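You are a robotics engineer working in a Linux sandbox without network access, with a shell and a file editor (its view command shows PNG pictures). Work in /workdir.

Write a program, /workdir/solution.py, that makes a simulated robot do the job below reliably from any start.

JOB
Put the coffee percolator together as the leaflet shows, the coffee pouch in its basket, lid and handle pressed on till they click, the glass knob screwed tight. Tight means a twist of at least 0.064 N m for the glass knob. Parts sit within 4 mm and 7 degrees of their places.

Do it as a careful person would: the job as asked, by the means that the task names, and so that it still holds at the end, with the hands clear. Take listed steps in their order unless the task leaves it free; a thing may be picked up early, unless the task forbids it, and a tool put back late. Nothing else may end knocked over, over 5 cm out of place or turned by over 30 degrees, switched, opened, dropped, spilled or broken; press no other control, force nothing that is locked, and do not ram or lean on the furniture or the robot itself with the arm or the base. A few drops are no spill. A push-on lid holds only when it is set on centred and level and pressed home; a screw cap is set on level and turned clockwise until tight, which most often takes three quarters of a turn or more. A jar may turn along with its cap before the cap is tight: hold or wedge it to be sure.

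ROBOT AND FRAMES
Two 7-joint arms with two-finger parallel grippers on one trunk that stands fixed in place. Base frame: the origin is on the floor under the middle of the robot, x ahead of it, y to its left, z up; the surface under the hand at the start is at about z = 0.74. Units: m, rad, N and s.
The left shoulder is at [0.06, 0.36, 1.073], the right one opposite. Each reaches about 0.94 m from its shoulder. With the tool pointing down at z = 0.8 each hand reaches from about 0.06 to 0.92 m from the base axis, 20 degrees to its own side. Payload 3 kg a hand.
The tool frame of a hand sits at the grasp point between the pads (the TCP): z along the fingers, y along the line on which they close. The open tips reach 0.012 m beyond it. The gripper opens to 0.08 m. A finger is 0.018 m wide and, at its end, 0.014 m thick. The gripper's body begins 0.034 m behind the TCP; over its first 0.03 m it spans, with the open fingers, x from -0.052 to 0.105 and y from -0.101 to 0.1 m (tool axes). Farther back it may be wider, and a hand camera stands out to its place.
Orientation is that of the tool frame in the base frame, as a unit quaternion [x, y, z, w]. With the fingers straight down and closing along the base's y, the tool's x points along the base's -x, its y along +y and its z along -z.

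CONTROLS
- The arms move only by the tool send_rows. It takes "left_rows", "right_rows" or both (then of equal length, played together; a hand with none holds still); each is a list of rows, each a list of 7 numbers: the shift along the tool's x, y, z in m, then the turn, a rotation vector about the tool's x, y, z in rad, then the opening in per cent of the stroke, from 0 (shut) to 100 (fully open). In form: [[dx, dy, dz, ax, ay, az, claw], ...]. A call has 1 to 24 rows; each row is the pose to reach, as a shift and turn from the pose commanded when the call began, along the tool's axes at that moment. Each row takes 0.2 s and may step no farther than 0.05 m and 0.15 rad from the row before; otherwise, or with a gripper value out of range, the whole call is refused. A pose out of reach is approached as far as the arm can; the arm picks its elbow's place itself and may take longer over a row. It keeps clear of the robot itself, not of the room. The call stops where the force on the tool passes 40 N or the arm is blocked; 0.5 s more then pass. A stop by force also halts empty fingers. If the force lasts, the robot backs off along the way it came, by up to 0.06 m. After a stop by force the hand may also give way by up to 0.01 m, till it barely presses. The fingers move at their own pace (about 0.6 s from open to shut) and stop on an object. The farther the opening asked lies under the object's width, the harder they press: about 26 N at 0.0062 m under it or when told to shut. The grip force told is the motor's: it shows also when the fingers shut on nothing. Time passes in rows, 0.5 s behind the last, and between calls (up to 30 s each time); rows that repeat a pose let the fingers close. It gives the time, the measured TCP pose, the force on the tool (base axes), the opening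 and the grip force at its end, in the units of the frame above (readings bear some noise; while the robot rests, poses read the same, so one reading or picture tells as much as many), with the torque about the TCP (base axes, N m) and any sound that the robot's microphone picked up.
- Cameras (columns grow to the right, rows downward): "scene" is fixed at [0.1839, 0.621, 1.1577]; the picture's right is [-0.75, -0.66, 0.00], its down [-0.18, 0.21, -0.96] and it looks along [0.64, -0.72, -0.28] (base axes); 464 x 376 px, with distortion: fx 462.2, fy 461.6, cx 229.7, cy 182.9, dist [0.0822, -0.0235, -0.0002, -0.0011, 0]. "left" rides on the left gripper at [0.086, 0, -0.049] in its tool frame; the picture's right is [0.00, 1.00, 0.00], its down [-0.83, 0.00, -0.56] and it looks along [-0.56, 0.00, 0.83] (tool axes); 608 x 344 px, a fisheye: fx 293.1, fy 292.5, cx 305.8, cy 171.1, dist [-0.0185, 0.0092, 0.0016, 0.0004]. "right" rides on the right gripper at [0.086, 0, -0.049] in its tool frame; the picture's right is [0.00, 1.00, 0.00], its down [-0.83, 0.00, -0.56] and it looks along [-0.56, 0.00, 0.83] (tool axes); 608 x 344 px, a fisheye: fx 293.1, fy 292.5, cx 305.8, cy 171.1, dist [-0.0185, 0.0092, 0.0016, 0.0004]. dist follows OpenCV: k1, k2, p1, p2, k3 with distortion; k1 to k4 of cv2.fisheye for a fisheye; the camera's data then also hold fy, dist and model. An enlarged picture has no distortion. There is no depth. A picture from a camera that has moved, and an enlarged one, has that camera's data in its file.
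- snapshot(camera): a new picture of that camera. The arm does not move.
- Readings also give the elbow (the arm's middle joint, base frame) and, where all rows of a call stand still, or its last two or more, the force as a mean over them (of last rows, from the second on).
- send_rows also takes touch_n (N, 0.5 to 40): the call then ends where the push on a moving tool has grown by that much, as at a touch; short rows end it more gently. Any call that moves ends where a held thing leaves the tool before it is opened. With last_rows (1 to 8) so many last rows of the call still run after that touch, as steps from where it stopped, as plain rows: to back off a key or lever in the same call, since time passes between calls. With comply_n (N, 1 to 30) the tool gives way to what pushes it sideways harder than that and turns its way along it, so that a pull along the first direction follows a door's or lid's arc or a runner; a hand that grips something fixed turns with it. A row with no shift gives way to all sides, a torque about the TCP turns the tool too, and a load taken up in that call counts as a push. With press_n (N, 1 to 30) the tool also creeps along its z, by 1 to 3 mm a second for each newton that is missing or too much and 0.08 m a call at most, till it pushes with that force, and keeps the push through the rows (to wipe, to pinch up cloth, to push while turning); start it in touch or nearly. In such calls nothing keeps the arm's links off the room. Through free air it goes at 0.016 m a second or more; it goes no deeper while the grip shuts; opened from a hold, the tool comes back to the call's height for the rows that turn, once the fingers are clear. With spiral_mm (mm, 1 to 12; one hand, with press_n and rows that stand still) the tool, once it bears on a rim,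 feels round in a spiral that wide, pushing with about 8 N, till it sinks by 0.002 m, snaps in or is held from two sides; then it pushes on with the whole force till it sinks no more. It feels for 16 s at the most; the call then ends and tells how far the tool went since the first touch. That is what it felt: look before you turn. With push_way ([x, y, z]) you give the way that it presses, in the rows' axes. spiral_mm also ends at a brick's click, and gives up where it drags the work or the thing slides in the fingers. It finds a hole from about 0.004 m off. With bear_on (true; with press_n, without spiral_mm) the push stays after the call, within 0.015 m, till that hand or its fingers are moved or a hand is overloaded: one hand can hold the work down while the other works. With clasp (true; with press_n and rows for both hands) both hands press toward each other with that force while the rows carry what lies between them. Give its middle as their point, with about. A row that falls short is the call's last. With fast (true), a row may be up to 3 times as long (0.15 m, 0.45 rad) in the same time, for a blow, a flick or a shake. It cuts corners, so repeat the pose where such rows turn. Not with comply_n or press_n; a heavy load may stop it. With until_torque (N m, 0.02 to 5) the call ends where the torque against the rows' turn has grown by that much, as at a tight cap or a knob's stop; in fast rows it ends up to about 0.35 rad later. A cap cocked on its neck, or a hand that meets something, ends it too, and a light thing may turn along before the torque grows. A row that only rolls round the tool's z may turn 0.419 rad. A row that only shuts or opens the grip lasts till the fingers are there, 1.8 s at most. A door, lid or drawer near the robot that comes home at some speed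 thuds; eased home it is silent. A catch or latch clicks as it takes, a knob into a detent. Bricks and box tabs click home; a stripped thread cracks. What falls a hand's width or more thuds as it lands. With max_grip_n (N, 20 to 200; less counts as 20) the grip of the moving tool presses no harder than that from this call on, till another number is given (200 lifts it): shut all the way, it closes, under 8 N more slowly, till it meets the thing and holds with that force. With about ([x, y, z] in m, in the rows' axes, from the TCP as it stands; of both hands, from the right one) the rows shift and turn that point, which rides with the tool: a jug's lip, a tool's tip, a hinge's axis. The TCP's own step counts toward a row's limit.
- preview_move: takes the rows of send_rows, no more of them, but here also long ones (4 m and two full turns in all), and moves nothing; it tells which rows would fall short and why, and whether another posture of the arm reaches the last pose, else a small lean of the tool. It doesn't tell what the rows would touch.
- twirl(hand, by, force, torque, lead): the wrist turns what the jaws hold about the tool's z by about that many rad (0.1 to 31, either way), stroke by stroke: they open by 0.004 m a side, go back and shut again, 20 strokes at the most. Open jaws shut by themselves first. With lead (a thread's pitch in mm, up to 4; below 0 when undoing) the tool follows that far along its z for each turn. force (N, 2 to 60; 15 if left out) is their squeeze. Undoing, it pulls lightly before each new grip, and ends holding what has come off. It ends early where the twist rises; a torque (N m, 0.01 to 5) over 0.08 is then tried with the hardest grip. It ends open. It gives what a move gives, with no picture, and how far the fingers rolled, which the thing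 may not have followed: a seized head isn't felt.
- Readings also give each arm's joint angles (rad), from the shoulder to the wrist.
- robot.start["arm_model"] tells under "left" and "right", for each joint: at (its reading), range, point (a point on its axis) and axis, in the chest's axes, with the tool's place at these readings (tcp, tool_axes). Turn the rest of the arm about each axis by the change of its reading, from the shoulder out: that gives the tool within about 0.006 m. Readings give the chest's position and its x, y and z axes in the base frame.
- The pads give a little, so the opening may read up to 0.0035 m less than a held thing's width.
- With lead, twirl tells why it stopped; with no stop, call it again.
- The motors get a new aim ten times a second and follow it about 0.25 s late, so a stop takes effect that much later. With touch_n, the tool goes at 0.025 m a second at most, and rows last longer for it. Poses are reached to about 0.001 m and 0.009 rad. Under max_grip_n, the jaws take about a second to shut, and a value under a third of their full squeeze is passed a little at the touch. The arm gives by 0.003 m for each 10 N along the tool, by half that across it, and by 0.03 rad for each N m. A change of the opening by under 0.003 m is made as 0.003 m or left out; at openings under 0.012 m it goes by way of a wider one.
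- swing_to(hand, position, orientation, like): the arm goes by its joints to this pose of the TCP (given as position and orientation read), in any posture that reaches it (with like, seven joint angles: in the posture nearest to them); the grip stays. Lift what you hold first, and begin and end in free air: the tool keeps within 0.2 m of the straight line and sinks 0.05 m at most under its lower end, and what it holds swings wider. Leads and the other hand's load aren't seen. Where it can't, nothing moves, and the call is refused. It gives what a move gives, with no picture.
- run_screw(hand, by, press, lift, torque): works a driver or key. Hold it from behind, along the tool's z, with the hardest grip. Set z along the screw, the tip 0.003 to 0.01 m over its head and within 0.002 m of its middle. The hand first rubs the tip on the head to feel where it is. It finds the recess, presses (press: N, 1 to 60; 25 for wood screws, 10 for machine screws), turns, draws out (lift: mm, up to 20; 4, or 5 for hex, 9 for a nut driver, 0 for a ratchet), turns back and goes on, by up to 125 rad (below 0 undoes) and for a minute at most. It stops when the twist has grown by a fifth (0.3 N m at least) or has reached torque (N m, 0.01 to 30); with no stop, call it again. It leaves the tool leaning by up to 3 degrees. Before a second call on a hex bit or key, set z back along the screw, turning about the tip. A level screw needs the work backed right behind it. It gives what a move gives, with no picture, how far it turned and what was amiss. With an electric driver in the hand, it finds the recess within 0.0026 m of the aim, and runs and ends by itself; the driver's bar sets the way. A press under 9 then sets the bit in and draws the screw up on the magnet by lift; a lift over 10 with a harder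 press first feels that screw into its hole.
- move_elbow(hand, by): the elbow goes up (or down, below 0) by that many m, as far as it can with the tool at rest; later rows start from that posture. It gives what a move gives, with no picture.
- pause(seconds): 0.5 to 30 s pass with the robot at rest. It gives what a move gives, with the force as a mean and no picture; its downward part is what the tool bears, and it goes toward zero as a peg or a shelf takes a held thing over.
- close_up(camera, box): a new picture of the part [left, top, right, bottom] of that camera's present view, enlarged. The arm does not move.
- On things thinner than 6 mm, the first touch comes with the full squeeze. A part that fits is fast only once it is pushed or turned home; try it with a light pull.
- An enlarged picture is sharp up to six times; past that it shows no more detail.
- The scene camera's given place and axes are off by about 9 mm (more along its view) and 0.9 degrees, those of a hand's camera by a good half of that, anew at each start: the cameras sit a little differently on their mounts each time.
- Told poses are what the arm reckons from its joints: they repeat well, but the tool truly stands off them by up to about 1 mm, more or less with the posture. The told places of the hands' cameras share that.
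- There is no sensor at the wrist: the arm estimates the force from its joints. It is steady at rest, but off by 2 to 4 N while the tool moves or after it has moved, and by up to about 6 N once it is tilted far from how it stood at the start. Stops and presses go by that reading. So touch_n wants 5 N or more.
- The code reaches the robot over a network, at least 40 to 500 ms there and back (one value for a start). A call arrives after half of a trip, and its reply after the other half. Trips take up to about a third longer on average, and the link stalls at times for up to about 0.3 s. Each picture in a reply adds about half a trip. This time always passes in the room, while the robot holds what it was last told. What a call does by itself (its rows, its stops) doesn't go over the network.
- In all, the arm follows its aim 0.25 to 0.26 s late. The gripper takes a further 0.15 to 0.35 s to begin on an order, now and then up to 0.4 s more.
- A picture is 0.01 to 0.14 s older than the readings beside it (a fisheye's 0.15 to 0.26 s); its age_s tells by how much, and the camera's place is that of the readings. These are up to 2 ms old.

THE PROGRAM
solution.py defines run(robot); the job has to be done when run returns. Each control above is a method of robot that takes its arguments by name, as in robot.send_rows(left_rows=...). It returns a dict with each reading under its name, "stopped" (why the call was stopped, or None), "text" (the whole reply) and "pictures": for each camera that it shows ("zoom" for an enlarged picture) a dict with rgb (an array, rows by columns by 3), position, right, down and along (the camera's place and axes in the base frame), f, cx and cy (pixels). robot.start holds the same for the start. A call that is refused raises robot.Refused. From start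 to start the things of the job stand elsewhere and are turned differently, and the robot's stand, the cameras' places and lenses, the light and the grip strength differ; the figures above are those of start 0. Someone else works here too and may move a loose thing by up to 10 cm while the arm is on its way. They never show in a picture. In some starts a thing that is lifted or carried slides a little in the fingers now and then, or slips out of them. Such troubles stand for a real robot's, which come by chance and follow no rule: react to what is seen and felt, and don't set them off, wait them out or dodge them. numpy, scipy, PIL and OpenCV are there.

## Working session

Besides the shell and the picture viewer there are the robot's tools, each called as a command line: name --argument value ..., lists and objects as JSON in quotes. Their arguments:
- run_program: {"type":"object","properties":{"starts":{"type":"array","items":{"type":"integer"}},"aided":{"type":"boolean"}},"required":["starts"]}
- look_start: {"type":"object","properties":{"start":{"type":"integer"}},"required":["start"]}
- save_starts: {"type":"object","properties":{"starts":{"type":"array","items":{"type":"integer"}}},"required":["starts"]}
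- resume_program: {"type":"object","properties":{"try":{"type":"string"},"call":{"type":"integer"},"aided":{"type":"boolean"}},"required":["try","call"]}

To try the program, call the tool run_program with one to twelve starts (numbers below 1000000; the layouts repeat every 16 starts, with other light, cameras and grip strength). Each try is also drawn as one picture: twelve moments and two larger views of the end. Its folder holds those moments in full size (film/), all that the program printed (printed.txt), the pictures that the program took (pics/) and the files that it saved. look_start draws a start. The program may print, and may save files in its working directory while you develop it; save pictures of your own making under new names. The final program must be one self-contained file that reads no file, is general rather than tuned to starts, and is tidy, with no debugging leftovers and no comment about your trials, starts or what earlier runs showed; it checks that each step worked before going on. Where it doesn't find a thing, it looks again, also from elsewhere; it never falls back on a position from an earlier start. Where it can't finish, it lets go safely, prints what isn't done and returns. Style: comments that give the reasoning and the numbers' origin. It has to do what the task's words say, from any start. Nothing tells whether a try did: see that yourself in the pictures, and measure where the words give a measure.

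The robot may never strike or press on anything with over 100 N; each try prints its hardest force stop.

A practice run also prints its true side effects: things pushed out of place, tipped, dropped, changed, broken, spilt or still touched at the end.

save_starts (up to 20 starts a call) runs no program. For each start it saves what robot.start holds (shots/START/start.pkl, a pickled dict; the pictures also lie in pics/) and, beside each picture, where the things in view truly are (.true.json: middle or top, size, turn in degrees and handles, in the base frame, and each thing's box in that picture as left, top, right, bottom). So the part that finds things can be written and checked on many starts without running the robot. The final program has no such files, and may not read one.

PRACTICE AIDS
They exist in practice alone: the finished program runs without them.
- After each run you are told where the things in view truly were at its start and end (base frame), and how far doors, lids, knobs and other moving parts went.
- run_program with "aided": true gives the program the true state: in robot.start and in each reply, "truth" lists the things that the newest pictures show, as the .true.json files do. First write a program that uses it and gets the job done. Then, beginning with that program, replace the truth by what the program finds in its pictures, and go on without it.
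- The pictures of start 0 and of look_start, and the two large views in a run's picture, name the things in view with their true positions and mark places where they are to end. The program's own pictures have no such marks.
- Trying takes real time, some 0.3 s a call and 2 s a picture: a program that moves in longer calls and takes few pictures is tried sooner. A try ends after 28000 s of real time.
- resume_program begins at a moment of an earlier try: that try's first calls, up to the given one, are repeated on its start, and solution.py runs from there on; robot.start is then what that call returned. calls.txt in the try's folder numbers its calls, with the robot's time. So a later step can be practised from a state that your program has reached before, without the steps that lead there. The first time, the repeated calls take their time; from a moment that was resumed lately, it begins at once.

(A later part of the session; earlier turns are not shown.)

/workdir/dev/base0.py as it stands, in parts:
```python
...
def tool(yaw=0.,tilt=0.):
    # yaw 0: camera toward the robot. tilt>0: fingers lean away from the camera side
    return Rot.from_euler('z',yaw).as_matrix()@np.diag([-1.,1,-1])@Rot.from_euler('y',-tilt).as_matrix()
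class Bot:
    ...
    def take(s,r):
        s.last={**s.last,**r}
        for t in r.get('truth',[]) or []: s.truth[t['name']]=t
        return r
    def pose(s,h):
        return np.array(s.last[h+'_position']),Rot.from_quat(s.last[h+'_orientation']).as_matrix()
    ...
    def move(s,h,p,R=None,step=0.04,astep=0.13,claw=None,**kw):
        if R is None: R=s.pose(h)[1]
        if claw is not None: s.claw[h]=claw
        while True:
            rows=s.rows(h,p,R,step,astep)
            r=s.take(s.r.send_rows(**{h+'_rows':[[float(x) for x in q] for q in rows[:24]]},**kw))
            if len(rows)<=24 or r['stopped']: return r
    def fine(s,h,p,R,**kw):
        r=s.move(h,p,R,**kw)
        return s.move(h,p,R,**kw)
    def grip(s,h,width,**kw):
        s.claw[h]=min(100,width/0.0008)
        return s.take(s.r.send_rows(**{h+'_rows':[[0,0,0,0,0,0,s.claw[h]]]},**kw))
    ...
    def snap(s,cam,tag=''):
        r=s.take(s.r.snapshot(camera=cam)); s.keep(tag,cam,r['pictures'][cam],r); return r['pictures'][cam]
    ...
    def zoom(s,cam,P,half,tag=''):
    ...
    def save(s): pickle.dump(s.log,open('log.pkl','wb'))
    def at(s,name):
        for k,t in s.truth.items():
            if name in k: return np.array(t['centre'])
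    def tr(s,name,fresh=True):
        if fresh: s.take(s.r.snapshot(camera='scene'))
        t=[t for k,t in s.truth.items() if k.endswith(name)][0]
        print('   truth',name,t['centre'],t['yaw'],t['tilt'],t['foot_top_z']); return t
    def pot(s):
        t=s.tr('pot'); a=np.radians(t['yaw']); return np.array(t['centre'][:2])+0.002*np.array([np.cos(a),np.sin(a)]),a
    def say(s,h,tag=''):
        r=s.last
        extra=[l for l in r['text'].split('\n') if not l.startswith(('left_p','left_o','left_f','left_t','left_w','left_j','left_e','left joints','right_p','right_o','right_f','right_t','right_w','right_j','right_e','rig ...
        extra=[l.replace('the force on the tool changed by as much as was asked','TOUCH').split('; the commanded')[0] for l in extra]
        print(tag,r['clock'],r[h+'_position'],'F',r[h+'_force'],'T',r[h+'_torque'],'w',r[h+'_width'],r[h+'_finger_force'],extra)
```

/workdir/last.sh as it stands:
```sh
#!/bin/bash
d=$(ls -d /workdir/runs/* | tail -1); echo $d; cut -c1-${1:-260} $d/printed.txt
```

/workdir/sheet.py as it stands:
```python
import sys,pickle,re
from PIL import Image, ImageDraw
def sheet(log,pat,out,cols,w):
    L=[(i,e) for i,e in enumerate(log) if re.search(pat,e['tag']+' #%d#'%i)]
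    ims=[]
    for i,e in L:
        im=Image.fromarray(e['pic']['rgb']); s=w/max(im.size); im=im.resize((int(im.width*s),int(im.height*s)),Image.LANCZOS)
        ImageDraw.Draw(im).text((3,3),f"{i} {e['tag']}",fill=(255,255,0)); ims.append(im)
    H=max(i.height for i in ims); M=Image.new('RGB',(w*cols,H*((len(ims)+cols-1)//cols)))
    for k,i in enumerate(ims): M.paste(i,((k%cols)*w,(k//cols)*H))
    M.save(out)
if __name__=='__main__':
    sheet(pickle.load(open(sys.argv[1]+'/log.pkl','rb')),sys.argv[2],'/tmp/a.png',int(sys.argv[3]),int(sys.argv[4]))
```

View /tmp/a.png

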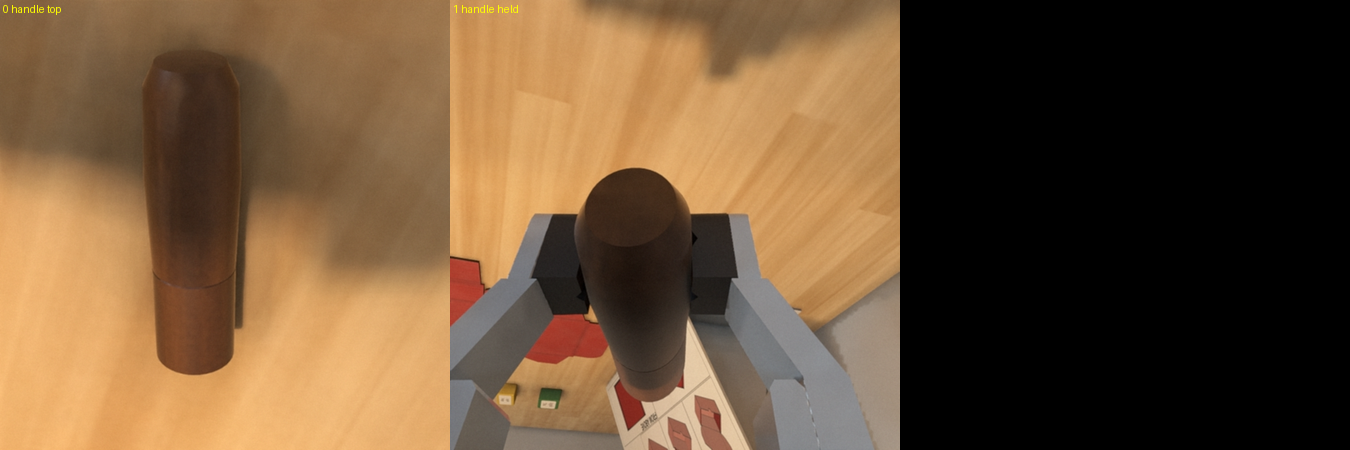

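```bash
cd /workdir/dev; cat > e5.py <<'EOF'
def run(robot):
    b=Bot(robot); h='right'; b.claw[h]=0
    c,a=b.pot()
    pin=c+0.086*np.array([np.cos(a),np.sin(a)])
    R=tool(a+np.pi+np.radians(-45)-np.pi,-np.pi/2)
    b.move(h,[0.75,-0.3,0.95],R); b.move(h,[*pin,0.92],R); b.fine(h,[*pin,0.885],R,step=0.01); b.say(h); print(b.last['right_joint angles'])
    b.tr('handle'); print(pin)
    b.zoom('scene',[*pin,0.81],0.05,'pin'); b.zoom(h,[*pin,0.81],0.05,'pin'); b.snap(h,'pin')
    b.take(robot.send_rows(right_rows=[[0]*7]*4,press_n=12,spiral_mm=4,push_way=[-1,0,0])); b.say(h,'spiral'); b.tr('handle'); b.tr('pot',False)
    for k in range(25):
        b.take(robot.send_rows(right_rows=[[-0.002,0,0,0,0,0,0]])); b.say(h,'push')
        if k%3==2: b.tr('handle'); b.tr('pot',False)
        if b.last[h+'_force'][2]>31 or 'snap' in b.last['text']: break
    b.tr('handle'); b.tr('pot',False); b.zoom('scene',[*pin,0.81],0.09,'pin')
    b.save()
EOF
cat base0.py e5.py > ../solution.py; cat ../runs/011_start26/calls.txt | tail -18 | tr '\n' ';'
```

```text
162 349.8 s send_rows;163 350.1 s snapshot;164 352.8 s send_rows;165 355.6 s send_rows;166 355.9 s snapshot;167 356.3 s close_up;168 358.1 s send_rows;169 359.5 s send_rows;170 360.5 s send_rows;171 362.4 s send_rows;172 364.3 s send_rows;173 364.6 s close_up;174 365.1 s preview_move;175 365.4 s preview_move;176 365.7 s preview_move;177 366.0 s preview_move;178 366.3 s preview_move;179 366.6 s preview_move;
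```

resume_program --try "011_start26" --call 172 --aided true

```text
start 26: the program ran to its end; ended at 390 s after 20 calls; force stops 0; side effects: perc handle is still touched; picture: runs/012_start26/film.png
truly, at the start (base frame, m): percolator pot middle [0.77, -0.089, 0.809], turned -21.0 degrees; pump stem middle [0.667, 0.201, 0.811], turned 175.0 degrees; basket spring middle [0.796, 0.277, 0.749], turned -8.0 degrees; coffee basket middle [0.595, 0.006, 0.76], turned -7.0 degrees; coffee pouch middle [0.774, 0.165, 0.753], turned -74.0 degrees; spreader plate middle [0.601, -0.358, 0.748], turned 35.0 degrees; percolator lid middle [0.741, -0.312, 0.756], turned 13.0 degrees; glass knob middle [0.706, -0.439, 0.756], turned 26.0 degrees; wooden handle middle [0.843, -0.36, 0.753], turned -71.0 degrees
truly, at the end (base frame, m): percolator pot middle [0.614, -0.174, 0.81], turned -19.0 degrees; coffee pouch middle [0.864, 0.147, 0.753], turned -66.0 degrees; percolator lid middle [0.618, -0.175, 0.889], turned 6.0 degrees; glass knob middle [0.618, -0.175, 0.916], turned -152.0 degrees; wooden handle middle [0.698, -0.203, 0.817], turned -66.0 degrees; leaflet middle [1.059, -0.034, 0.873], turned -80.0 degrees
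truly, parts that move: red gift box left inner wall turns from 90 (shut) to 0 (open) degrees: -0 at the start, -0 to -0 on the way, -0 at the end
   truth pot [0.612, -0.172, 0.809] -22.0 0 [0.74, 0.878]
 372.9 [0.6937, -0.2051, 0.8854] F [-0.6, -2.5, 0.7] T [0.04, -0.07, -0.22] w 0.0245 43.2 []
[-0.298, 1.124, 0.326, 1.225, 0.99, 1.784, 0.836]
   truth handle [0.693, -0.204, 0.866] -66.0 1 [0.82, 0.911]
[ 0.6936 -0.205 ]
spiral 384.0 [0.6966, -0.2043, 0.8381] F [-0.6, -2.6, 4.2] T [0.04, 0.02, -0.11] w 0.0245 43.1 ['left_mean force: [-1.08, 0.06, 0.48]', 'right_mean force: [-1.36, -1.83, 6.28]', 'the right tool went since the first touch: [0.0034, 0.0, -0.029]', 'stopped in row 4 (right hand): it sank and bears again, or is held from two sides']
   truth handle [0.696, -0.203, 0.819] -66.0 0 [0.773, 0.864]
   truth pot [0.613, -0.173, 0.809] -20.0 0 [0.74, 0.878]
push 385.4 [0.6969, -0.2044, 0.838] F [-2.1, -2.9, 8.5] T [0.04, 0.14, -0.15] w 0.0245 42.4 []
push 386.4 [0.6972, -0.2043, 0.8374] F [-0.4, -3.6, 11.7] T [-0.01, -0.04, -0.12] w 0.0245 42.4 []
push 387.4 [0.6981, -0.2044, 0.8369] F [-0.7, -3.7, 13.8] T [0.02, 0.03, -0.09] w 0.0245 43.0 []
   truth handle [0.697, -0.203, 0.817] -66.0 0 [0.772, 0.863]
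   truth pot [0.615, -0.174, 0.81] -20.0 2 [0.739, 0.882]
push 388.9 [0.6984, -0.2048, 0.8361] F [0.2, -4.0, 17.8] T [-0.07, 0.04, -0.05] w 0.0245 42.6 ['heard: snap']
   truth handle [0.698, -0.203, 0.817] -66.0 1 [0.771, 0.863]
   truth pot [0.614, -0.174, 0.81] -20.0 1 [0.739, 0.881]
```

```bash
/workdir/last.sh 300 | head -12; cd /workdir; python3 sheet.py $(ls -d runs/* | tail -1) . 4 450
```

```text
/workdir/runs/012_start26
   truth pot [0.612, -0.172, 0.809] -22.0 0 [0.74, 0.878]
 372.9 [0.6937, -0.2051, 0.8854] F [-0.6, -2.5, 0.7] T [0.04, -0.07, -0.22] w 0.0245 43.2 []
[-0.298, 1.124, 0.326, 1.225, 0.99, 1.784, 0.836]
   truth handle [0.693, -0.204, 0.866] -66.0 1 [0.82, 0.911]
[ 0.6936 -0.205 ]
spiral 384.0 [0.6966, -0.2043, 0.8381] F [-0.6, -2.6, 4.2] T [0.04, 0.02, -0.11] w 0.0245 43.1 ['left_mean force: [-1.08, 0.06, 0.48]', 'right_mean force: [-1.36, -1.83, 6.28]', 'the right tool went since the first touch: [0.0034, 0.0, -0.029]', 'stopped in row 4 (right hand): it sank and bears agai
   truth handle [0.696, -0.203, 0.819] -66.0 0 [0.773, 0.864]
   truth pot [0.613, -0.173, 0.809] -20.0 0 [0.74, 0.878]
push 385.4 [0.6969, -0.2044, 0.838] F [-2.1, -2.9, 8.5] T [0.04, 0.14, -0.15] w 0.0245 42.4 []
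push 386.4 [0.6972, -0.2043, 0.8374] F [-0.4, -3.6, 11.7] T [-0.01, -0.04, -0.12] w 0.0245 42.4 []
push 387.4 [0.6981, -0.2044, 0.8369] F [-0.7, -3.7, 13.8] T [0.02, 0.03, -0.09] w 0.0245 43.0 []
```

View /tmp/a.png

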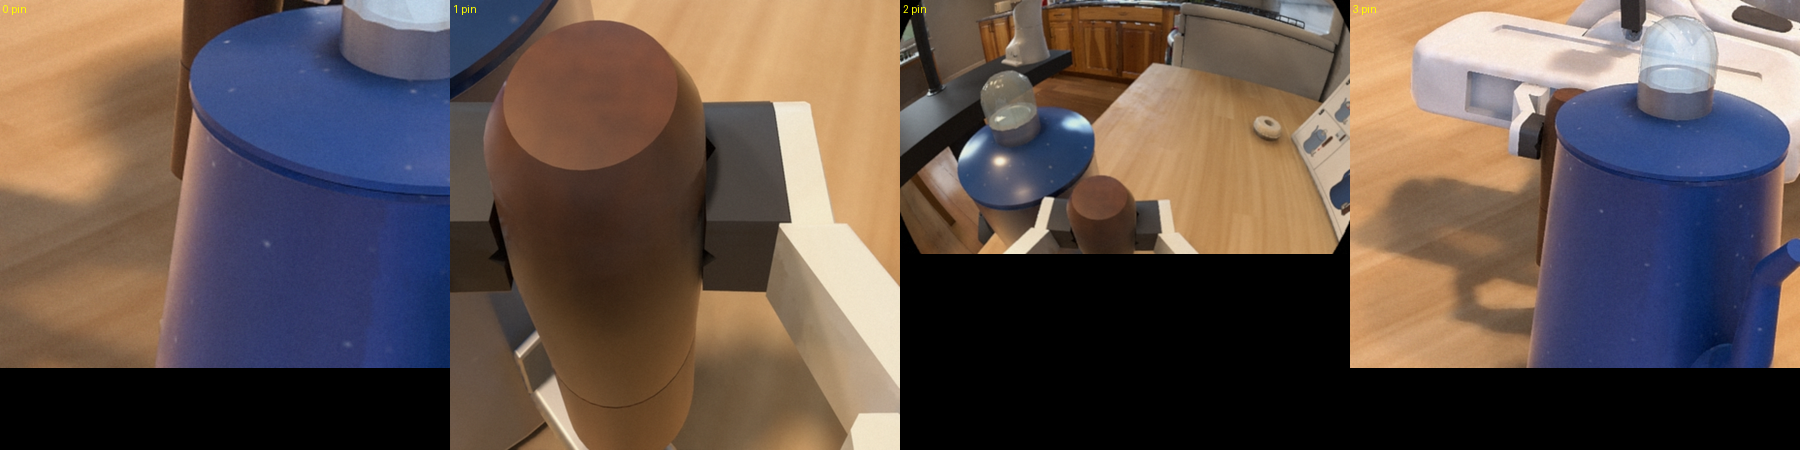

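```bash
cd /workdir/dev; cat > e6.py <<'EOF'
def run(robot):
    b=Bot(robot); h='right'; b.claw[h]=0
    b.take(robot.send_rows(right_rows=[[0,0,-0.007,0,0,0,0]]))
    p,R=b.pose(h); b.grip(h,0.05); b.move(h,[*p[:2],0.98],tool(0))
    t=b.tr('lid'); c=np.array(t['centre'][:2]); P=b.tr('knob',False)['centre']
    b.move(h,[P[0],P[1],0.98],tool(0),claw=70); b.move(h,[P[0],P[1],0.79]); b.fine(h,[P[0],P[1],0.760],tool(0),step=0.01)
    b.grip(h,0,max_grip_n=30); b.move(h,[P[0],P[1],0.96]); b.move(h,[*c,0.96]); b.fine(h,[*c,0.935],tool(0),step=0.01)
    b.move(h,[*c,0.91],tool(0),step=0.003,touch_n=5); b.say(h,'knob touch'); 
    def yaws():
        b.take(robot.snapshot(camera='scene')); T=b.truth
        print('   knob',T['glass knob']['yaw'],T['glass knob']['foot_top_z'],'lid',T['percolator lid']['yaw'],'pot',T['percolator pot']['yaw'],T['percolator pot']['centre'], 'rel',(T['glass knob']['yaw']-T['percolator lid']['yaw'])%360, 'hand %.1f'%np.degrees(np.arctan2(-b.pose(h)[1][1,0],-b.pose(h)[1][0,0])))
    yaws()
    b.take(robot.twirl(hand=h,by=16.0,force=20,torque=0.04,lead=3)); b.say(h,'twirl'); yaws()
    b.grip(h,0,max_grip_n=60); b.say(h,'grip'); yaws()
    b.take(robot.send_rows(right_rows=[[0]*7]*6,press_n=18)); b.say(h,'press'); yaws()
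    for k in range(14):
        b.take(robot.send_rows(right_rows=[[0,0,0,0,0,0.06*j/3,0] for j in (1,2,3,3)],press_n=18)); b.say(h,'turn'); yaws()
EOF
cat base0.py e6.py > ../solution.py
```

```text
(no output)
```

resume_program --try "010_start26" --call 130 --aided true

```text
start 26: the program ran to its end; ended at 312 s after 49 calls; force stops 0; side effects: perc knob is still touched; picture: runs/013_start26/film.png
truly, at the start (base frame, m): percolator pot middle [0.77, -0.089, 0.809], turned -21.0 degrees; pump stem middle [0.667, 0.201, 0.811], turned 175.0 degrees; basket spring middle [0.796, 0.277, 0.749], turned -8.0 degrees; coffee basket middle [0.595, 0.006, 0.76], turned -7.0 degrees; coffee pouch middle [0.774, 0.165, 0.753], turned -74.0 degrees; spreader plate middle [0.601, -0.358, 0.748], turned 35.0 degrees; percolator lid middle [0.741, -0.312, 0.756], turned 13.0 degrees; glass knob middle [0.706, -0.439, 0.756], turned 26.0 degrees; wooden handle middle [0.843, -0.36, 0.753], turned -71.0 degrees
truly, at the end (base frame, m): percolator pot middle [0.614, -0.172, 0.809], turned -25.0 degrees; coffee pouch middle [0.864, 0.147, 0.753], turned -66.0 degrees; percolator lid middle [0.616, -0.173, 0.887], turned 1.0 degrees; glass knob middle [0.616, -0.173, 0.915], turned 49.0 degrees; wooden handle middle [0.843, -0.36, 0.753], turned -71.0 degrees
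truly, parts that move: red gift box left inner wall turns from 90 (shut) to 0 (open) degrees: -0 at the start, -0 to -0 on the way, -0 at the end; red gift box left wall top turns from 90 (shut) to 0 (open) degrees: -0 at the start, -0 to -0 on the way, -0 at the end; red gift box left outer wall turns from 90 (shut) to 0 (open) degrees: -0 at the start, -0 to -0 on the way, -0 at the end; red gift box left back ear turns from 90 (shut) to 0 (open) degrees: 0 at the start, 0 to 0 on the way, 0 at the end; red gift box left front ear turns from 90 (shut) to 0 (open) degrees: -0 at the start, -0 to -0 on the way, -0 at the end; red gift box left lid wing turns from 90 (shut) to 0 (open) degrees: 0 at the start, 0 to 0 on the way, 0 at the end
 43.5 []
   knob 94.0 [0.899, 0.932] lid 1.0 pot -25.0 [0.613, -0.173, 0.809] rel 93.0 hand 8.3
turn 286.9 [0.6164, -0.1735, 0.9186] F [-7.4, -3.8, 20.5] T [-0.07, 0.0, -0.04] w 0.031 43.1 []
   knob 91.0 [0.899, 0.932] lid 1.0 pot -25.0 [0.613, -0.173, 0.809] rel 90.0 hand 5.0
turn 288.9 [0.6164, -0.1735, 0.9185] F [-4.6, -2.1, 18.0] T [0.0, -0.03, 0.01] w 0.031 43.2 []
   knob 87.0 [0.899, 0.932] lid 1.0 pot -25.0 [0.613, -0.173, 0.809] rel 86.0 hand 1.1
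turn 291.1 [0.6165, -0.1735, 0.9184] F [-6.2, -2.1, 19.6] T [-0.01, 0.07, 0.06] w 0.031 42.9 []
   knob 84.0 [0.899, 0.932] lid 1.0 pot -25.0 [0.613, -0.173, 0.809] rel 83.0 hand -2.1
turn 293.2 [0.6166, -0.1735, 0.9184] F [-3.4, -2.6, 18.0] T [0.02, -0.05, 0.08] w 0.031 42.8 []
   knob 80.0 [0.899, 0.932] lid 1.0 pot -25.0 [0.613, -0.173, 0.809] rel 79.0 hand -5.6
turn 295.3 [0.6167, -0.1735, 0.9183] F [-3.6, -2.8, 17.7] T [0.09, -0.14, 0.02] w 0.031 43.3 []
   knob 77.0 [0.899, 0.932] lid 1.0 pot -25.0 [0.614, -0.172, 0.809] rel 76.0 hand -8.8
turn 297.3 [0.6167, -0.1735, 0.9183] F [-3.1, -2.3, 17.5] T [-0.07, 0.04, -0.03] w 0.031 42.7 []
   knob 73.0 [0.899, 0.932] lid 1.0 pot -25.0 [0.614, -0.172, 0.809] rel 72.0 hand -12.2
turn 299.4 [0.6167, -0.1735, 0.9182] F [-2.2, -2.4, 17.8] T [-0.01, 0.03, -0.03] w 0.031 42.7 []
   knob 70.0 [0.899, 0.932] lid 1.0 pot -25.0 [0.614, -0.172, 0.809] rel 69.0 hand -15.7
turn 301.4 [0.6167, -0.1736, 0.9182] F [-3.0, -2.4, 18.2] T [-0.12, -0.03, -0.01] w 0.031 43.4 []
   knob 66.0 [0.899, 0.932] lid 1.0 pot -25.0 [0.614, -0.172, 0.809] rel 65.0 hand -19.5
turn 303.5 [0.6168, -0.1735, 0.9182] F [-3.2, -2.5, 18.1] T [0.15, -0.09, -0.05] w 0.031 42.7 []
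   knob 63.0 [0.899, 0.932] lid 1.0 pot -25.0 [0.614, -0.172, 0.809] rel 62.0 hand -22.8
turn 305.5 [0.6168, -0.1735, 0.9182] F [-3.2, -2.6, 18.2] T [0.03, -0.17, -0.02] w 0.031 42.5 []
   knob 59.0 [0.899, 0.932] lid 1.0 pot -25.0 [0.614, -0.172, 0.809] rel 58.0 hand -26.2
turn 307.6 [0.6168, -0.1735, 0.9181] F [-4.2, -2.7, 18.7] T [0.25, -0.06, -0.1] w 0.031 43.2 []
   knob 56.0 [0.899, 0.932] lid 1.0 pot -25.0 [0.614, -0.172, 0.809] rel 55.0 hand -29.8
turn 309.6 [0.6169, -0.1735, 0.9181] F [-4.3, -3.6, 19.9] T [0.05, -0.09, -0.13] w 0.031 43.0 []
   knob 52.0 [0.899, 0.932] lid 1.0 pot -25.0 [0.614, -0.172, 0.809] rel 51.0 hand -32.9
turn 311.7 [0.6168, -0.1736, 0.9179] F [-2.7, -3.5, 18.4] T [0.16, 0.03, -0.12] w 0.031 43.1 []
   knob 49.0 [0.899, 0.932] lid 1.0 pot -25.0 [0.614, -0.172, 0.809] rel 48.0 hand -36.6
```

```bash
/workdir/last.sh 230 | head -22
```

```text
/workdir/runs/013_start26
   truth lid [0.615, -0.171, 0.887] 4.0 0 [0.871, 0.903]
   truth knob [0.706, -0.439, 0.756] 26.0 0 [0.74, 0.773]
knob touch 218.3 [0.615, -0.171, 0.9211] F [-1.1, -0.2, 1.1] T [0.13, -0.13, -0.03] w 0.031 26.0 ['stopped in row 7 (right hand): TOUCH']
   knob 26.0 [0.901, 0.935] lid 4.0 pot -22.0 [0.614, -0.17, 0.809] rel 22.0 hand 0.5
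twirl 278.4 [0.6155, -0.1738, 0.9186] F [0.1, -1.1, -0.7] T [0.18, -0.09, 0.08] w 0.0482 0.1 ['left_mean force: [0.92, 0.61, 0.06]', 'right_mean force: [0.14, -1.08, -0.58]', 'fingers rolled: 5.044', 'strokes: 9']
   knob 98.0 [0.899, 0.932] lid 1.0 pot -25.0 [0.613, -0.173, 0.809] rel 97.0 hand 11.8
grip 280.3 [0.6155, -0.1737, 0.9186] F [0.1, -0.9, -0.6] T [0.19, -0.08, 0.08] w 0.031 42.6 ['left_mean force: [1.22, 0.52, -0.11]', 'right_mean force: [0.07, -0.98, -0.71]']
   knob 98.0 [0.899, 0.932] lid 1.0 pot -25.0 [0.613, -0.173, 0.809] rel 97.0 hand 11.8
press 282.8 [0.6158, -0.1736, 0.9186] F [-6.8, -3.4, 17.2] T [0.13, 0.04, 0.1] w 0.031 43.7 ['left_mean force: [0.96, 0.23, -0.31]', 'right_mean force: [-6.04, -3.24, 15.73]']
   knob 98.0 [0.899, 0.932] lid 1.0 pot -25.0 [0.613, -0.173, 0.809] rel 97.0 hand 11.8
turn 284.8 [0.6158, -0.1736, 0.9186] F [-4.8, -1.5, 17.0] T [0.01, 0.06, -0.07] w 0.031 43.5 []
   knob 94.0 [0.899, 0.932] lid 1.0 pot -25.0 [0.613, -0.173, 0.809] rel 93.0 hand 8.3
turn 286.9 [0.6164, -0.1735, 0.9186] F [-7.4, -3.8, 20.5] T [-0.07, 0.0, -0.04] w 0.031 43.1 []
   knob 91.0 [0.899, 0.932] lid 1.0 pot -25.0 [0.613, -0.173, 0.809] rel 90.0 hand 5.0
turn 288.9 [0.6164, -0.1735, 0.9185] F [-4.6, -2.1, 18.0] T [0.0, -0.03, 0.01] w 0.031 43.2 []
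   knob 87.0 [0.899, 0.932] lid 1.0 pot -25.0 [0.613, -0.173, 0.809] rel 86.0 hand 1.1
turn 291.1 [0.6165, -0.1735, 0.9184] F [-6.2, -2.1, 19.6] T [-0.01, 0.07, 0.06] w 0.031 42.9 []
   knob 84.0 [0.899, 0.932] lid 1.0 pot -25.0 [0.613, -0.173, 0.809] rel 83.0 hand -2.1
turn 293.2 [0.6166, -0.1735, 0.9184] F [-3.4, -2.6, 18.0] T [0.02, -0.05, 0.08] w 0.031 42.8 []
   knob 80.0 [0.899, 0.932] lid 1.0 pot -25.0 [0.613, -0.173, 0.809] rel 79.0 hand -5.6
turn 295.3 [0.6167, -0.1735, 0.9183] F [-3.6, -2.8, 17.7] T [0.09, -0.14, 0.02] w 0.031 43.3 []
```

```bash
cd /workdir/dev; tail -2 ../runs/013_start26/calls.txt; cat > e6.py <<'EOF'
def run(robot):
    b=Bot(robot); h='right'; b.claw[h]=0
    def yaws(tag):
        r=b.last; ex=[l for l in r['text'].split('\n') if l.startswith(('heard','stopped'))]
        tz=[b.take(robot.pause(seconds=0.5))['right_torque'][2] for i in range(4)]
        T=b.truth
        print(tag,'z %.4f'%r['right_position'][2],'Fz',b.last['right_force'][2],'Tz %.3f %.3f'%(np.mean(tz),np.std(tz)),'knob',T['glass knob']['foot_top_z'][0],'lid',T['percolator lid']['yaw'],'pot',T['percolator pot']['yaw'], 'rel',(T['glass knob']['yaw']-T['percolator lid']['yaw'])%360, 'hand %.1f'%np.degrees(np.arctan2(-b.pose(h)[1][1,0],-b.pose(h)[1][0,0])),ex)
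    b.take(robot.snapshot(camera='scene'))
    p,R=b.pose(h)
    b.take(robot.send_rows(right_rows=[[0,0,-0.008,0,0,0,0]])); b.grip(h,0.045); b.move(h,p+[0,0,0.0],tool(1.4)); b.grip(h,0)
    yaws('regrip')
    for k in range(32):
        b.take(robot.send_rows(right_rows=[[0,0,0,0,0,0.15*j/3,0] for j in (1,2,3,3)],press_n=15)); yaws('turn')
EOF
cat base0.py e6.py > ../solution.py
```

```text
178 311.7 s send_rows
179 312.0 s snapshot
```

resume_program --try "013_start26" --call 178 --aided true

```text
start 26: the program ran to its end; ended at 539 s after 169 calls; force stops 0; side effects: perc lid is still touched; perc knob is still touched; picture: runs/014_start26/film.png
truly, at the start (base frame, m): percolator pot middle [0.77, -0.089, 0.809], turned -21.0 degrees; pump stem middle [0.667, 0.201, 0.811], turned 175.0 degrees; basket spring middle [0.796, 0.277, 0.749], turned -8.0 degrees; coffee basket middle [0.595, 0.006, 0.76], turned -7.0 degrees; coffee pouch middle [0.774, 0.165, 0.753], turned -74.0 degrees; spreader plate middle [0.601, -0.358, 0.748], turned 35.0 degrees; percolator lid middle [0.741, -0.312, 0.756], turned 13.0 degrees; glass knob middle [0.706, -0.439, 0.756], turned 26.0 degrees; wooden handle middle [0.843, -0.36, 0.753], turned -71.0 degrees
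truly, at the end (base frame, m): percolator pot middle [0.616, -0.174, 0.809], turned -35.0 degrees; coffee pouch middle [0.864, 0.147, 0.753], turned -66.0 degrees; percolator lid middle [0.618, -0.175, 0.887], turned -9.0 degrees; glass knob middle [0.618, -0.175, 0.913], turned -167.0 degrees; wooden handle middle [0.843, -0.36, 0.753], turned -71.0 degrees
truly, parts that move: red gift box left inner wall turns from 90 (shut) to 0 (open) degrees: -0 at the start, -0 to -0 on the way, -0 at the end; red gift box left wall top turns from 90 (shut) to 0 (open) degrees: -0 at the start, -0 to -0 on the way, -0 at the end; red gift box left outer wall turns from 90 (shut) to 0 (open) degrees: -0 at the start, -0 to -0 on the way, -0 at the end; red gift box left back ear turns from 90 (shut) to 0 (open) degrees: 0 at the start, 0 to 0 on the way, 0 at the end; red gift box left front ear turns from 90 (shut) to 0 (open) degrees: -0 at the start, -0 to -0 on the way, -0 at the end; red gift box left lid wing turns from 90 (shut) to 0 (open) degrees: 0 at the start, 0 to 0 on the way, 0 at the end
898 lid 0.0 pot -26.0 rel 8.0 hand 37.6 []
turn z 0.9167 Fz 15.6 Tz 0.037 0.008 knob 0.898 lid 0.0 pot -26.0 rel 359.0 hand 29.0 []
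turn z 0.9166 Fz 14.4 Tz -0.040 0.007 knob 0.898 lid 0.0 pot -26.0 rel 351.0 hand 20.5 []
turn z 0.9166 Fz 15.3 Tz -0.143 0.004 knob 0.898 lid 0.0 pot -26.0 rel 342.0 hand 11.7 []
turn z 0.9165 Fz 13.9 Tz 0.025 0.005 knob 0.898 lid 0.0 pot -26.0 rel 334.0 hand 3.4 []
turn z 0.9164 Fz 14.4 Tz -0.062 0.008 knob 0.898 lid 0.0 pot -26.0 rel 325.0 hand -5.3 []
turn z 0.9163 Fz 15.6 Tz -0.083 0.018 knob 0.898 lid 0.0 pot -26.0 rel 317.0 hand -13.9 []
turn z 0.9163 Fz 13.8 Tz -0.148 0.004 knob 0.898 lid 0.0 pot -26.0 rel 308.0 hand -22.5 []
turn z 0.9162 Fz 14.8 Tz 0.020 0.010 knob 0.898 lid 0.0 pot -26.0 rel 299.0 hand -31.3 []
turn z 0.9162 Fz 14.9 Tz -0.092 0.004 knob 0.898 lid 0.0 pot -26.0 rel 291.0 hand -40.0 []
turn z 0.9161 Fz 16.1 Tz -0.068 0.011 knob 0.898 lid 0.0 pot -26.0 rel 282.0 hand -48.3 []
turn z 0.9160 Fz 13.9 Tz -0.030 0.012 knob 0.898 lid 0.0 pot -26.0 rel 274.0 hand -57.1 []
turn z 0.9159 Fz 14.9 Tz -0.030 0.007 knob 0.897 lid 0.0 pot -26.0 rel 265.0 hand -65.6 []
turn z 0.9158 Fz 14.5 Tz 0.057 0.004 knob 0.897 lid 0.0 pot -26.0 rel 257.0 hand -74.1 []
turn z 0.9157 Fz 14.5 Tz -0.007 0.008 knob 0.897 lid 0.0 pot -26.0 rel 248.0 hand -82.5 []
turn z 0.9156 Fz 15.5 Tz 0.005 0.005 knob 0.897 lid 0.0 pot -26.0 rel 240.0 hand -91.1 []
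turn z 0.9156 Fz 15.5 Tz 0.117 0.004 knob 0.897 lid 0.0 pot -26.0 rel 231.0 hand -99.7 []
turn z 0.9155 Fz 17.2 Tz 0.057 0.004 knob 0.897 lid 0.0 pot -26.0 rel 223.0 hand -108.4 []
turn z 0.9153 Fz 14.6 Tz 0.058 0.019 knob 0.897 lid -1.0 pot -27.0 rel 216.0 hand -116.9 []
turn z 0.9144 Fz 13.6 Tz 0.110 0.012 knob 0.897 lid -2.0 pot -28.0 rel 210.0 hand -125.4 []
turn z 0.9138 Fz 13.4 Tz -0.068 0.008 knob 0.897 lid -3.0 pot -28.0 rel 204.0 hand -134.1 []
turn z 0.9131 Fz 14.4 Tz -0.030 0.007 knob 0.897 lid -8.0 pot -33.0 rel 202.0 hand -142.8 []
turn z 0.9130 Fz 13.6 Tz 0.130 0.007 knob 0.897 lid -9.0 pot -34.0 rel 202.0 hand -144.3 []
turn z 0.9129 Fz 13.7 Tz 0.115 0.005 knob 0.897 lid -9.0 pot -35.0 rel 202.0 hand -144.3 []
turn z 0.9129 Fz 13.6 Tz 0.123 0.018 knob 0.897 lid -9.0 pot -35.0 rel 202.0 hand -144.3 []
turn z 0.9128 Fz 13.5 Tz 0.125 0.015 knob 0.897 lid -9.0 pot -35.0 rel 202.0 hand -144.3 []
turn z 0.9128 Fz 13.6 Tz 0.143 0.008 knob 0.897 lid -9.0 pot -35.0 rel 202.0 hand -144.1 []
turn z 0.9127 Fz 13.6 Tz 0.125 0.011 knob 0.897 lid -9.0 pot -35.0 rel 202.0 hand -144.3 []
```

```bash
/workdir/last.sh 230 | head -14
```

```text
/workdir/runs/014_start26
regrip z 0.9179 Fz 1.2 Tz -0.025 0.009 knob 0.899 lid 1.0 pot -24.0 rel 48.0 hand 80.5 []
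turn z 0.9171 Fz 16.0 Tz -0.062 0.004 knob 0.899 lid 0.0 pot -26.0 rel 41.0 hand 71.7 []
turn z 0.9170 Fz 13.7 Tz -0.050 0.007 knob 0.899 lid 0.0 pot -26.0 rel 33.0 hand 63.5 []
turn z 0.9169 Fz 14.2 Tz -0.092 0.004 knob 0.898 lid 0.0 pot -26.0 rel 25.0 hand 54.8 []
turn z 0.9167 Fz 15.5 Tz -0.122 0.004 knob 0.898 lid 0.0 pot -26.0 rel 16.0 hand 46.3 []
turn z 0.9166 Fz 13.0 Tz 0.048 0.004 knob 0.898 lid 0.0 pot -26.0 rel 8.0 hand 37.6 []
turn z 0.9167 Fz 15.6 Tz 0.037 0.008 knob 0.898 lid 0.0 pot -26.0 rel 359.0 hand 29.0 []
turn z 0.9166 Fz 14.4 Tz -0.040 0.007 knob 0.898 lid 0.0 pot -26.0 rel 351.0 hand 20.5 []
turn z 0.9166 Fz 15.3 Tz -0.143 0.004 knob 0.898 lid 0.0 pot -26.0 rel 342.0 hand 11.7 []
turn z 0.9165 Fz 13.9 Tz 0.025 0.005 knob 0.898 lid 0.0 pot -26.0 rel 334.0 hand 3.4 []
turn z 0.9164 Fz 14.4 Tz -0.062 0.008 knob 0.898 lid 0.0 pot -26.0 rel 325.0 hand -5.3 []
turn z 0.9163 Fz 15.6 Tz -0.083 0.018 knob 0.898 lid 0.0 pot -26.0 rel 317.0 hand -13.9 []
turn z 0.9163 Fz 13.8 Tz -0.148 0.004 knob 0.898 lid 0.0 pot -26.0 rel 308.0 hand -22.5 []
```

```bash
cd /workdir
cd dev; cat > e7.py <<'EOF'
def run(robot):
    b=Bot(robot)
    S={'left':np.array([0.06,0.36]),'right':np.array([0.06,-0.36])}
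    def campose(h,C,yaw,tilt):
        R=tool(yaw,tilt); return np.array(C)-R@[0.086,0,-0.049],R
    b.move('right',[0.45,-0.45,1.06],tool(0))
    for h,ys in(('left',(0.28,0.03)),('right',(-0.2,-0.45))):
        for y in ys:
            b.move(h,*campose(h,[0.6,y,1.12],0,-0.2)); b.snap(h,'survey')
        # zoomed looks at the parts on this side
        for n,t in list(b.truth.items()):
            P=np.array(t['centre'])
            if not any(k in n for k in('perc','stem','spring','coffee','plate','knob','handle')): continue
            if (P[1]>-0.05)!=(h=='left'): continue
            d=P[:2]-S[h]; az=np.arctan2(d[1],d[0]); dist=np.linalg.norm(d); q=S[h]+d/dist*min(dist,0.76)
            b.move(h,[*q,0.99 if ('pot' in n or 'stem' in n) else 0.93],tool(az)); b.zoom(h,P,max(t['size'])*0.6+0.015,n)
            b.move(h,[*q,0.99],tool(az))
        b.move(h,[0.45,S[h][1]*1.2,1.06],tool(0))
    P=b.at('pot')
    for h,sg in(('left',1),('right',-1)):
        d=P[:2]-S[h]; az=np.arctan2(d[1],d[0])
        if np.linalg.norm(d)>0.76: continue
        b.move(h,[*P[:2],1.06],tool(az))
        for yaw,z,sx,sy in((0,1.04,0,0.07),(0,1.04,0,-0.07),(0,0.94,0,0),(-1.4,0.98,0.03,0),(-2.8,0.94,0,0),(-2.8,1.04,0.03,0),(-1.4,1.04,0,0)):
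            R=tool(az+sg*yaw); b.move(h,np.array([*P[:2],z])+R@[sx,sy,0],R); b.zoom(h,[*P[:2],0.878],0.062,'cal')
            if z>0.95: b.zoom(h,[*P[:2],0.83],0.125,'potwide')
        b.move(h,[0.45,S[h][1]*1.2,1.06],tool(0))
    b.save()
EOF
cat base0.py e7.py > ../solution.py
```

```text
(no output)
```

run_program --starts '[0,2,6,15]' --aided true

```text
start 0: the program ran to its end; ended at 121 s after 80 calls; force stops 0; side effects: none; picture: runs/015_start0/film.png
truly, at the start (base frame, m): percolator pot middle [0.68, -0.021, 0.809], turned 46.0 degrees; pump stem middle [0.736, 0.21, 0.811], turned 137.0 degrees; basket spring middle [0.709, 0.136, 0.749], turned 103.0 degrees; coffee basket middle [0.864, 0.112, 0.76], turned -179.0 degrees; coffee pouch middle [0.848, 0.255, 0.753], turned 118.0 degrees; spreader plate middle [0.619, -0.358, 0.748], turned 165.0 degrees; percolator lid middle [0.758, -0.317, 0.756], turned -27.0 degrees; glass knob middle [0.704, -0.452, 0.756], turned 92.0 degrees; wooden handle middle [0.854, -0.064, 0.753], turned 90.0 degrees
truly, at the end (base frame, m): percolator pot middle [0.68, -0.021, 0.809], turned 46.0 degrees; pump stem middle [0.736, 0.21, 0.811], turned 137.0 degrees; basket spring middle [0.709, 0.136, 0.749], turned 103.0 degrees; coffee basket middle [0.864, 0.112, 0.76], turned -179.0 degrees; coffee pouch middle [0.848, 0.255, 0.753], turned 118.0 degrees; spreader plate middle [0.619, -0.358, 0.748], turned 165.0 degrees; percolator lid middle [0.758, -0.317, 0.756], turned -27.0 degrees; glass knob middle [0.704, -0.452, 0.756], turned 92.0 degrees; wooden handle middle [0.854, -0.064, 0.753], turned 90.0 degrees
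truly, parts that move: red gift box left inner wall turns from 90 (shut) to 0 (open) degrees: -0 at the start, -0 to -0 on the way, -0 at the end; red gift box left wall top turns from 90 (shut) to 0 (open) degrees: -0 at the start, -0 to -0 on the way, -0 at the end; red gift box left outer wall turns from 90 (shut) to 0 (open) degrees: -0 at the start, -0 to -0 on the way, -0 at the end; red gift box left back ear turns from 90 (shut) to 0 (open) degrees: 0 at the start, 0 to 0 on the way, 0 at the end; red gift box left front ear turns from 90 (shut) to 0 (open) degrees: -0 at the start, -0 to -0 on the way, -0 at the end; red gift box left lid wing turns from 90 (shut) to 0 (open) degrees: 0 at the start, 0 to 0 on the way, 0 at the end

start 2: the program ran to its end; ended at 66 s after 59 calls; force stops 0; side effects: none; picture: runs/015_start2/film.png
truly, at the start (base frame, m): percolator pot middle [0.695, -0.063, 0.809], turned -7.0 degrees; pump stem middle [0.767, 0.091, 0.811], turned -100.0 degrees; basket spring middle [0.845, -0.007, 0.749], turned -70.0 degrees; coffee basket middle [0.691, 0.241, 0.76], turned -136.0 degrees; coffee pouch middle [0.606, 0.067, 0.753], turned -77.0 degrees; spreader plate middle [0.807, -0.446, 0.748], turned 122.0 degrees; percolator lid middle [0.812, -0.249, 0.756], turned 86.0 degrees; glass knob middle [0.712, -0.261, 0.756], turned 53.0 degrees; wooden handle middle [0.616, -0.388, 0.753], turned -23.0 degrees
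truly, at the end (base frame, m): percolator pot middle [0.695, -0.063, 0.809], turned -7.0 degrees; pump stem middle [0.767, 0.091, 0.811], turned -100.0 degrees; basket spring middle [0.845, -0.007, 0.749], turned -70.0 degrees; coffee basket middle [0.691, 0.241, 0.76], turned -136.0 degrees; coffee pouch middle [0.606, 0.067, 0.753], turned -77.0 degrees; spreader plate middle [0.807, -0.446, 0.748], turned 122.0 degrees; percolator lid middle [0.812, -0.249, 0.756], turned 86.0 degrees; glass knob middle [0.712, -0.261, 0.756], turned 53.0 degrees; wooden handle middle [0.616, -0.388, 0.753], turned -23.0 degrees; burner grate middle [0.735, 0.728, 0.965], turned 0.0 degrees; burner cap middle [0.734, 0.728, 0.954], turned 0.0 degrees
truly, parts that move: red gift box left inner wall turns from 90 (shut) to 0 (open) degrees: -0 at the start, -0 to -0 on the way, -0 at the end; red gift box left wall top turns from 90 (shut) to 0 (open) degrees: -0 at the start, -0 to -0 on the way, -0 at the end; red gift box left back ear turns from 90 (shut) to 0 (open) degrees: 0 at the start, 0 to 0 on the way, 0 at the end; red gift box left lid wing turns from 90 (shut) to 0 (open) degrees: 0 at the start, 0 to 0 on the way, 0 at the end; red gift box left outer wall turns from 90 (shut) to 0 (open) degrees: -0 at the start, -0 to -0 on the way, -0 at the end

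start 6: the program ran to its end; ended at 91 s after 80 calls; force stops 0; side effects: none; picture: runs/015_start6/film.png
truly, at the start (base frame, m): percolator pot middle [0.671, 0.03, 0.809], turned 85.0 degrees; pump stem middle [0.792, -0.066, 0.811], turned -2.0 degrees; basket spring middle [0.775, 0.097, 0.749], turned 19.0 degrees; coffee basket middle [0.646, 0.275, 0.76], turned 10.0 degrees; coffee pouch middle [0.762, 0.289, 0.753], turned 131.0 degrees; spreader plate middle [0.669, -0.404, 0.748], turned -159.0 degrees; percolator lid middle [0.743, -0.27, 0.756], turned -96.0 degrees; glass knob middle [0.699, -0.148, 0.756], turned -117.0 degrees; wooden handle middle [0.863, -0.189, 0.753], turned -135.0 degrees
truly, at the end (base frame, m): percolator pot middle [0.671, 0.03, 0.809], turned 85.0 degrees; pump stem middle [0.792, -0.066, 0.811], turned -2.0 degrees; basket spring middle [0.775, 0.097, 0.749], turned 19.0 degrees; coffee basket middle [0.646, 0.275, 0.76], turned 10.0 degrees; coffee pouch middle [0.762, 0.289, 0.753], turned 131.0 degrees; spreader plate middle [0.669, -0.404, 0.748], turned -159.0 degrees; percolator lid middle [0.743, -0.27, 0.756], turned -96.0 degrees; glass knob middle [0.699, -0.148, 0.756], turned -117.0 degrees; wooden handle middle [0.863, -0.189, 0.753], turned -135.0 degrees; burner grate middle [0.735, 0.728, 0.965], turned 0.0 degrees; burner cap middle [0.734, 0.728, 0.954], turned 0.0 degrees
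truly, parts that move: red gift box left inner wall turns from 90 (shut) to 0 (open) degrees: -0 at the start, -0 to -0 on the way, -0 at the end; red gift box left wall top turns from 90 (shut) to 0 (open) degrees: -0 at the start, -0 to -0 on the way, -0 at the end; red gift box left outer wall turns from 90 (shut) to 0 (open) degrees: -0 at the start, -0 to -0 on the way, -0 at the end

start 15: the program ran to its end; ended at 59 s after 59 calls; force stops 0; side effects: none; picture: runs/015_start15/film.png
truly, at the start (base frame, m): percolator pot middle [0.658, -0.363, 0.809], turned 75.0 degrees; pump stem middle [0.792, 0.07, 0.811], turned -55.0 degrees; basket spring middle [0.719, -0.024, 0.749], turned 48.0 degrees; coffee basket middle [0.597, 0.127, 0.76], turned -150.0 degrees; coffee pouch middle [0.648, 0.255, 0.753], turned 82.0 degrees; spreader plate middle [0.823, -0.296, 0.748], turned -110.0 degrees; percolator lid middle [0.83, -0.447, 0.756], turned -37.0 degrees; glass knob middle [0.737, -0.117, 0.756], turned -11.0 degrees; wooden handle middle [0.855, -0.029, 0.753], turned -143.0 degrees
truly, at the end (base frame, m): percolator pot middle [0.658, -0.363, 0.809], turned 75.0 degrees; pump stem middle [0.792, 0.07, 0.811], turned -55.0 degrees; basket spring middle [0.719, -0.024, 0.749], turned 48.0 degrees; coffee basket middle [0.597, 0.127, 0.76], turned -150.0 degrees; coffee pouch middle [0.648, 0.255, 0.753], turned 82.0 degrees; spreader plate middle [0.823, -0.296, 0.748], turned -110.0 degrees; percolator lid middle [0.83, -0.447, 0.756], turned -37.0 degrees; glass knob middle [0.737, -0.117, 0.756], turned -11.0 degrees; wooden handle middle [0.855, -0.029, 0.753], turned -143.0 degrees; burner grate middle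 [0.735, 0.678, 0.965], turned 0.0 degrees; burner cap middle [0.734, 0.678, 0.954], turned 0.0 degrees
truly, parts that move: red gift box left inner wall turns from 90 (shut) to 0 (open) degrees: -0 at the start, -0 to -0 on the way, -0 at the end; red gift box left wall top turns from 90 (shut) to 0 (open) degrees: -0 at the start, -0 to -0 on the way, -0 at the end
```

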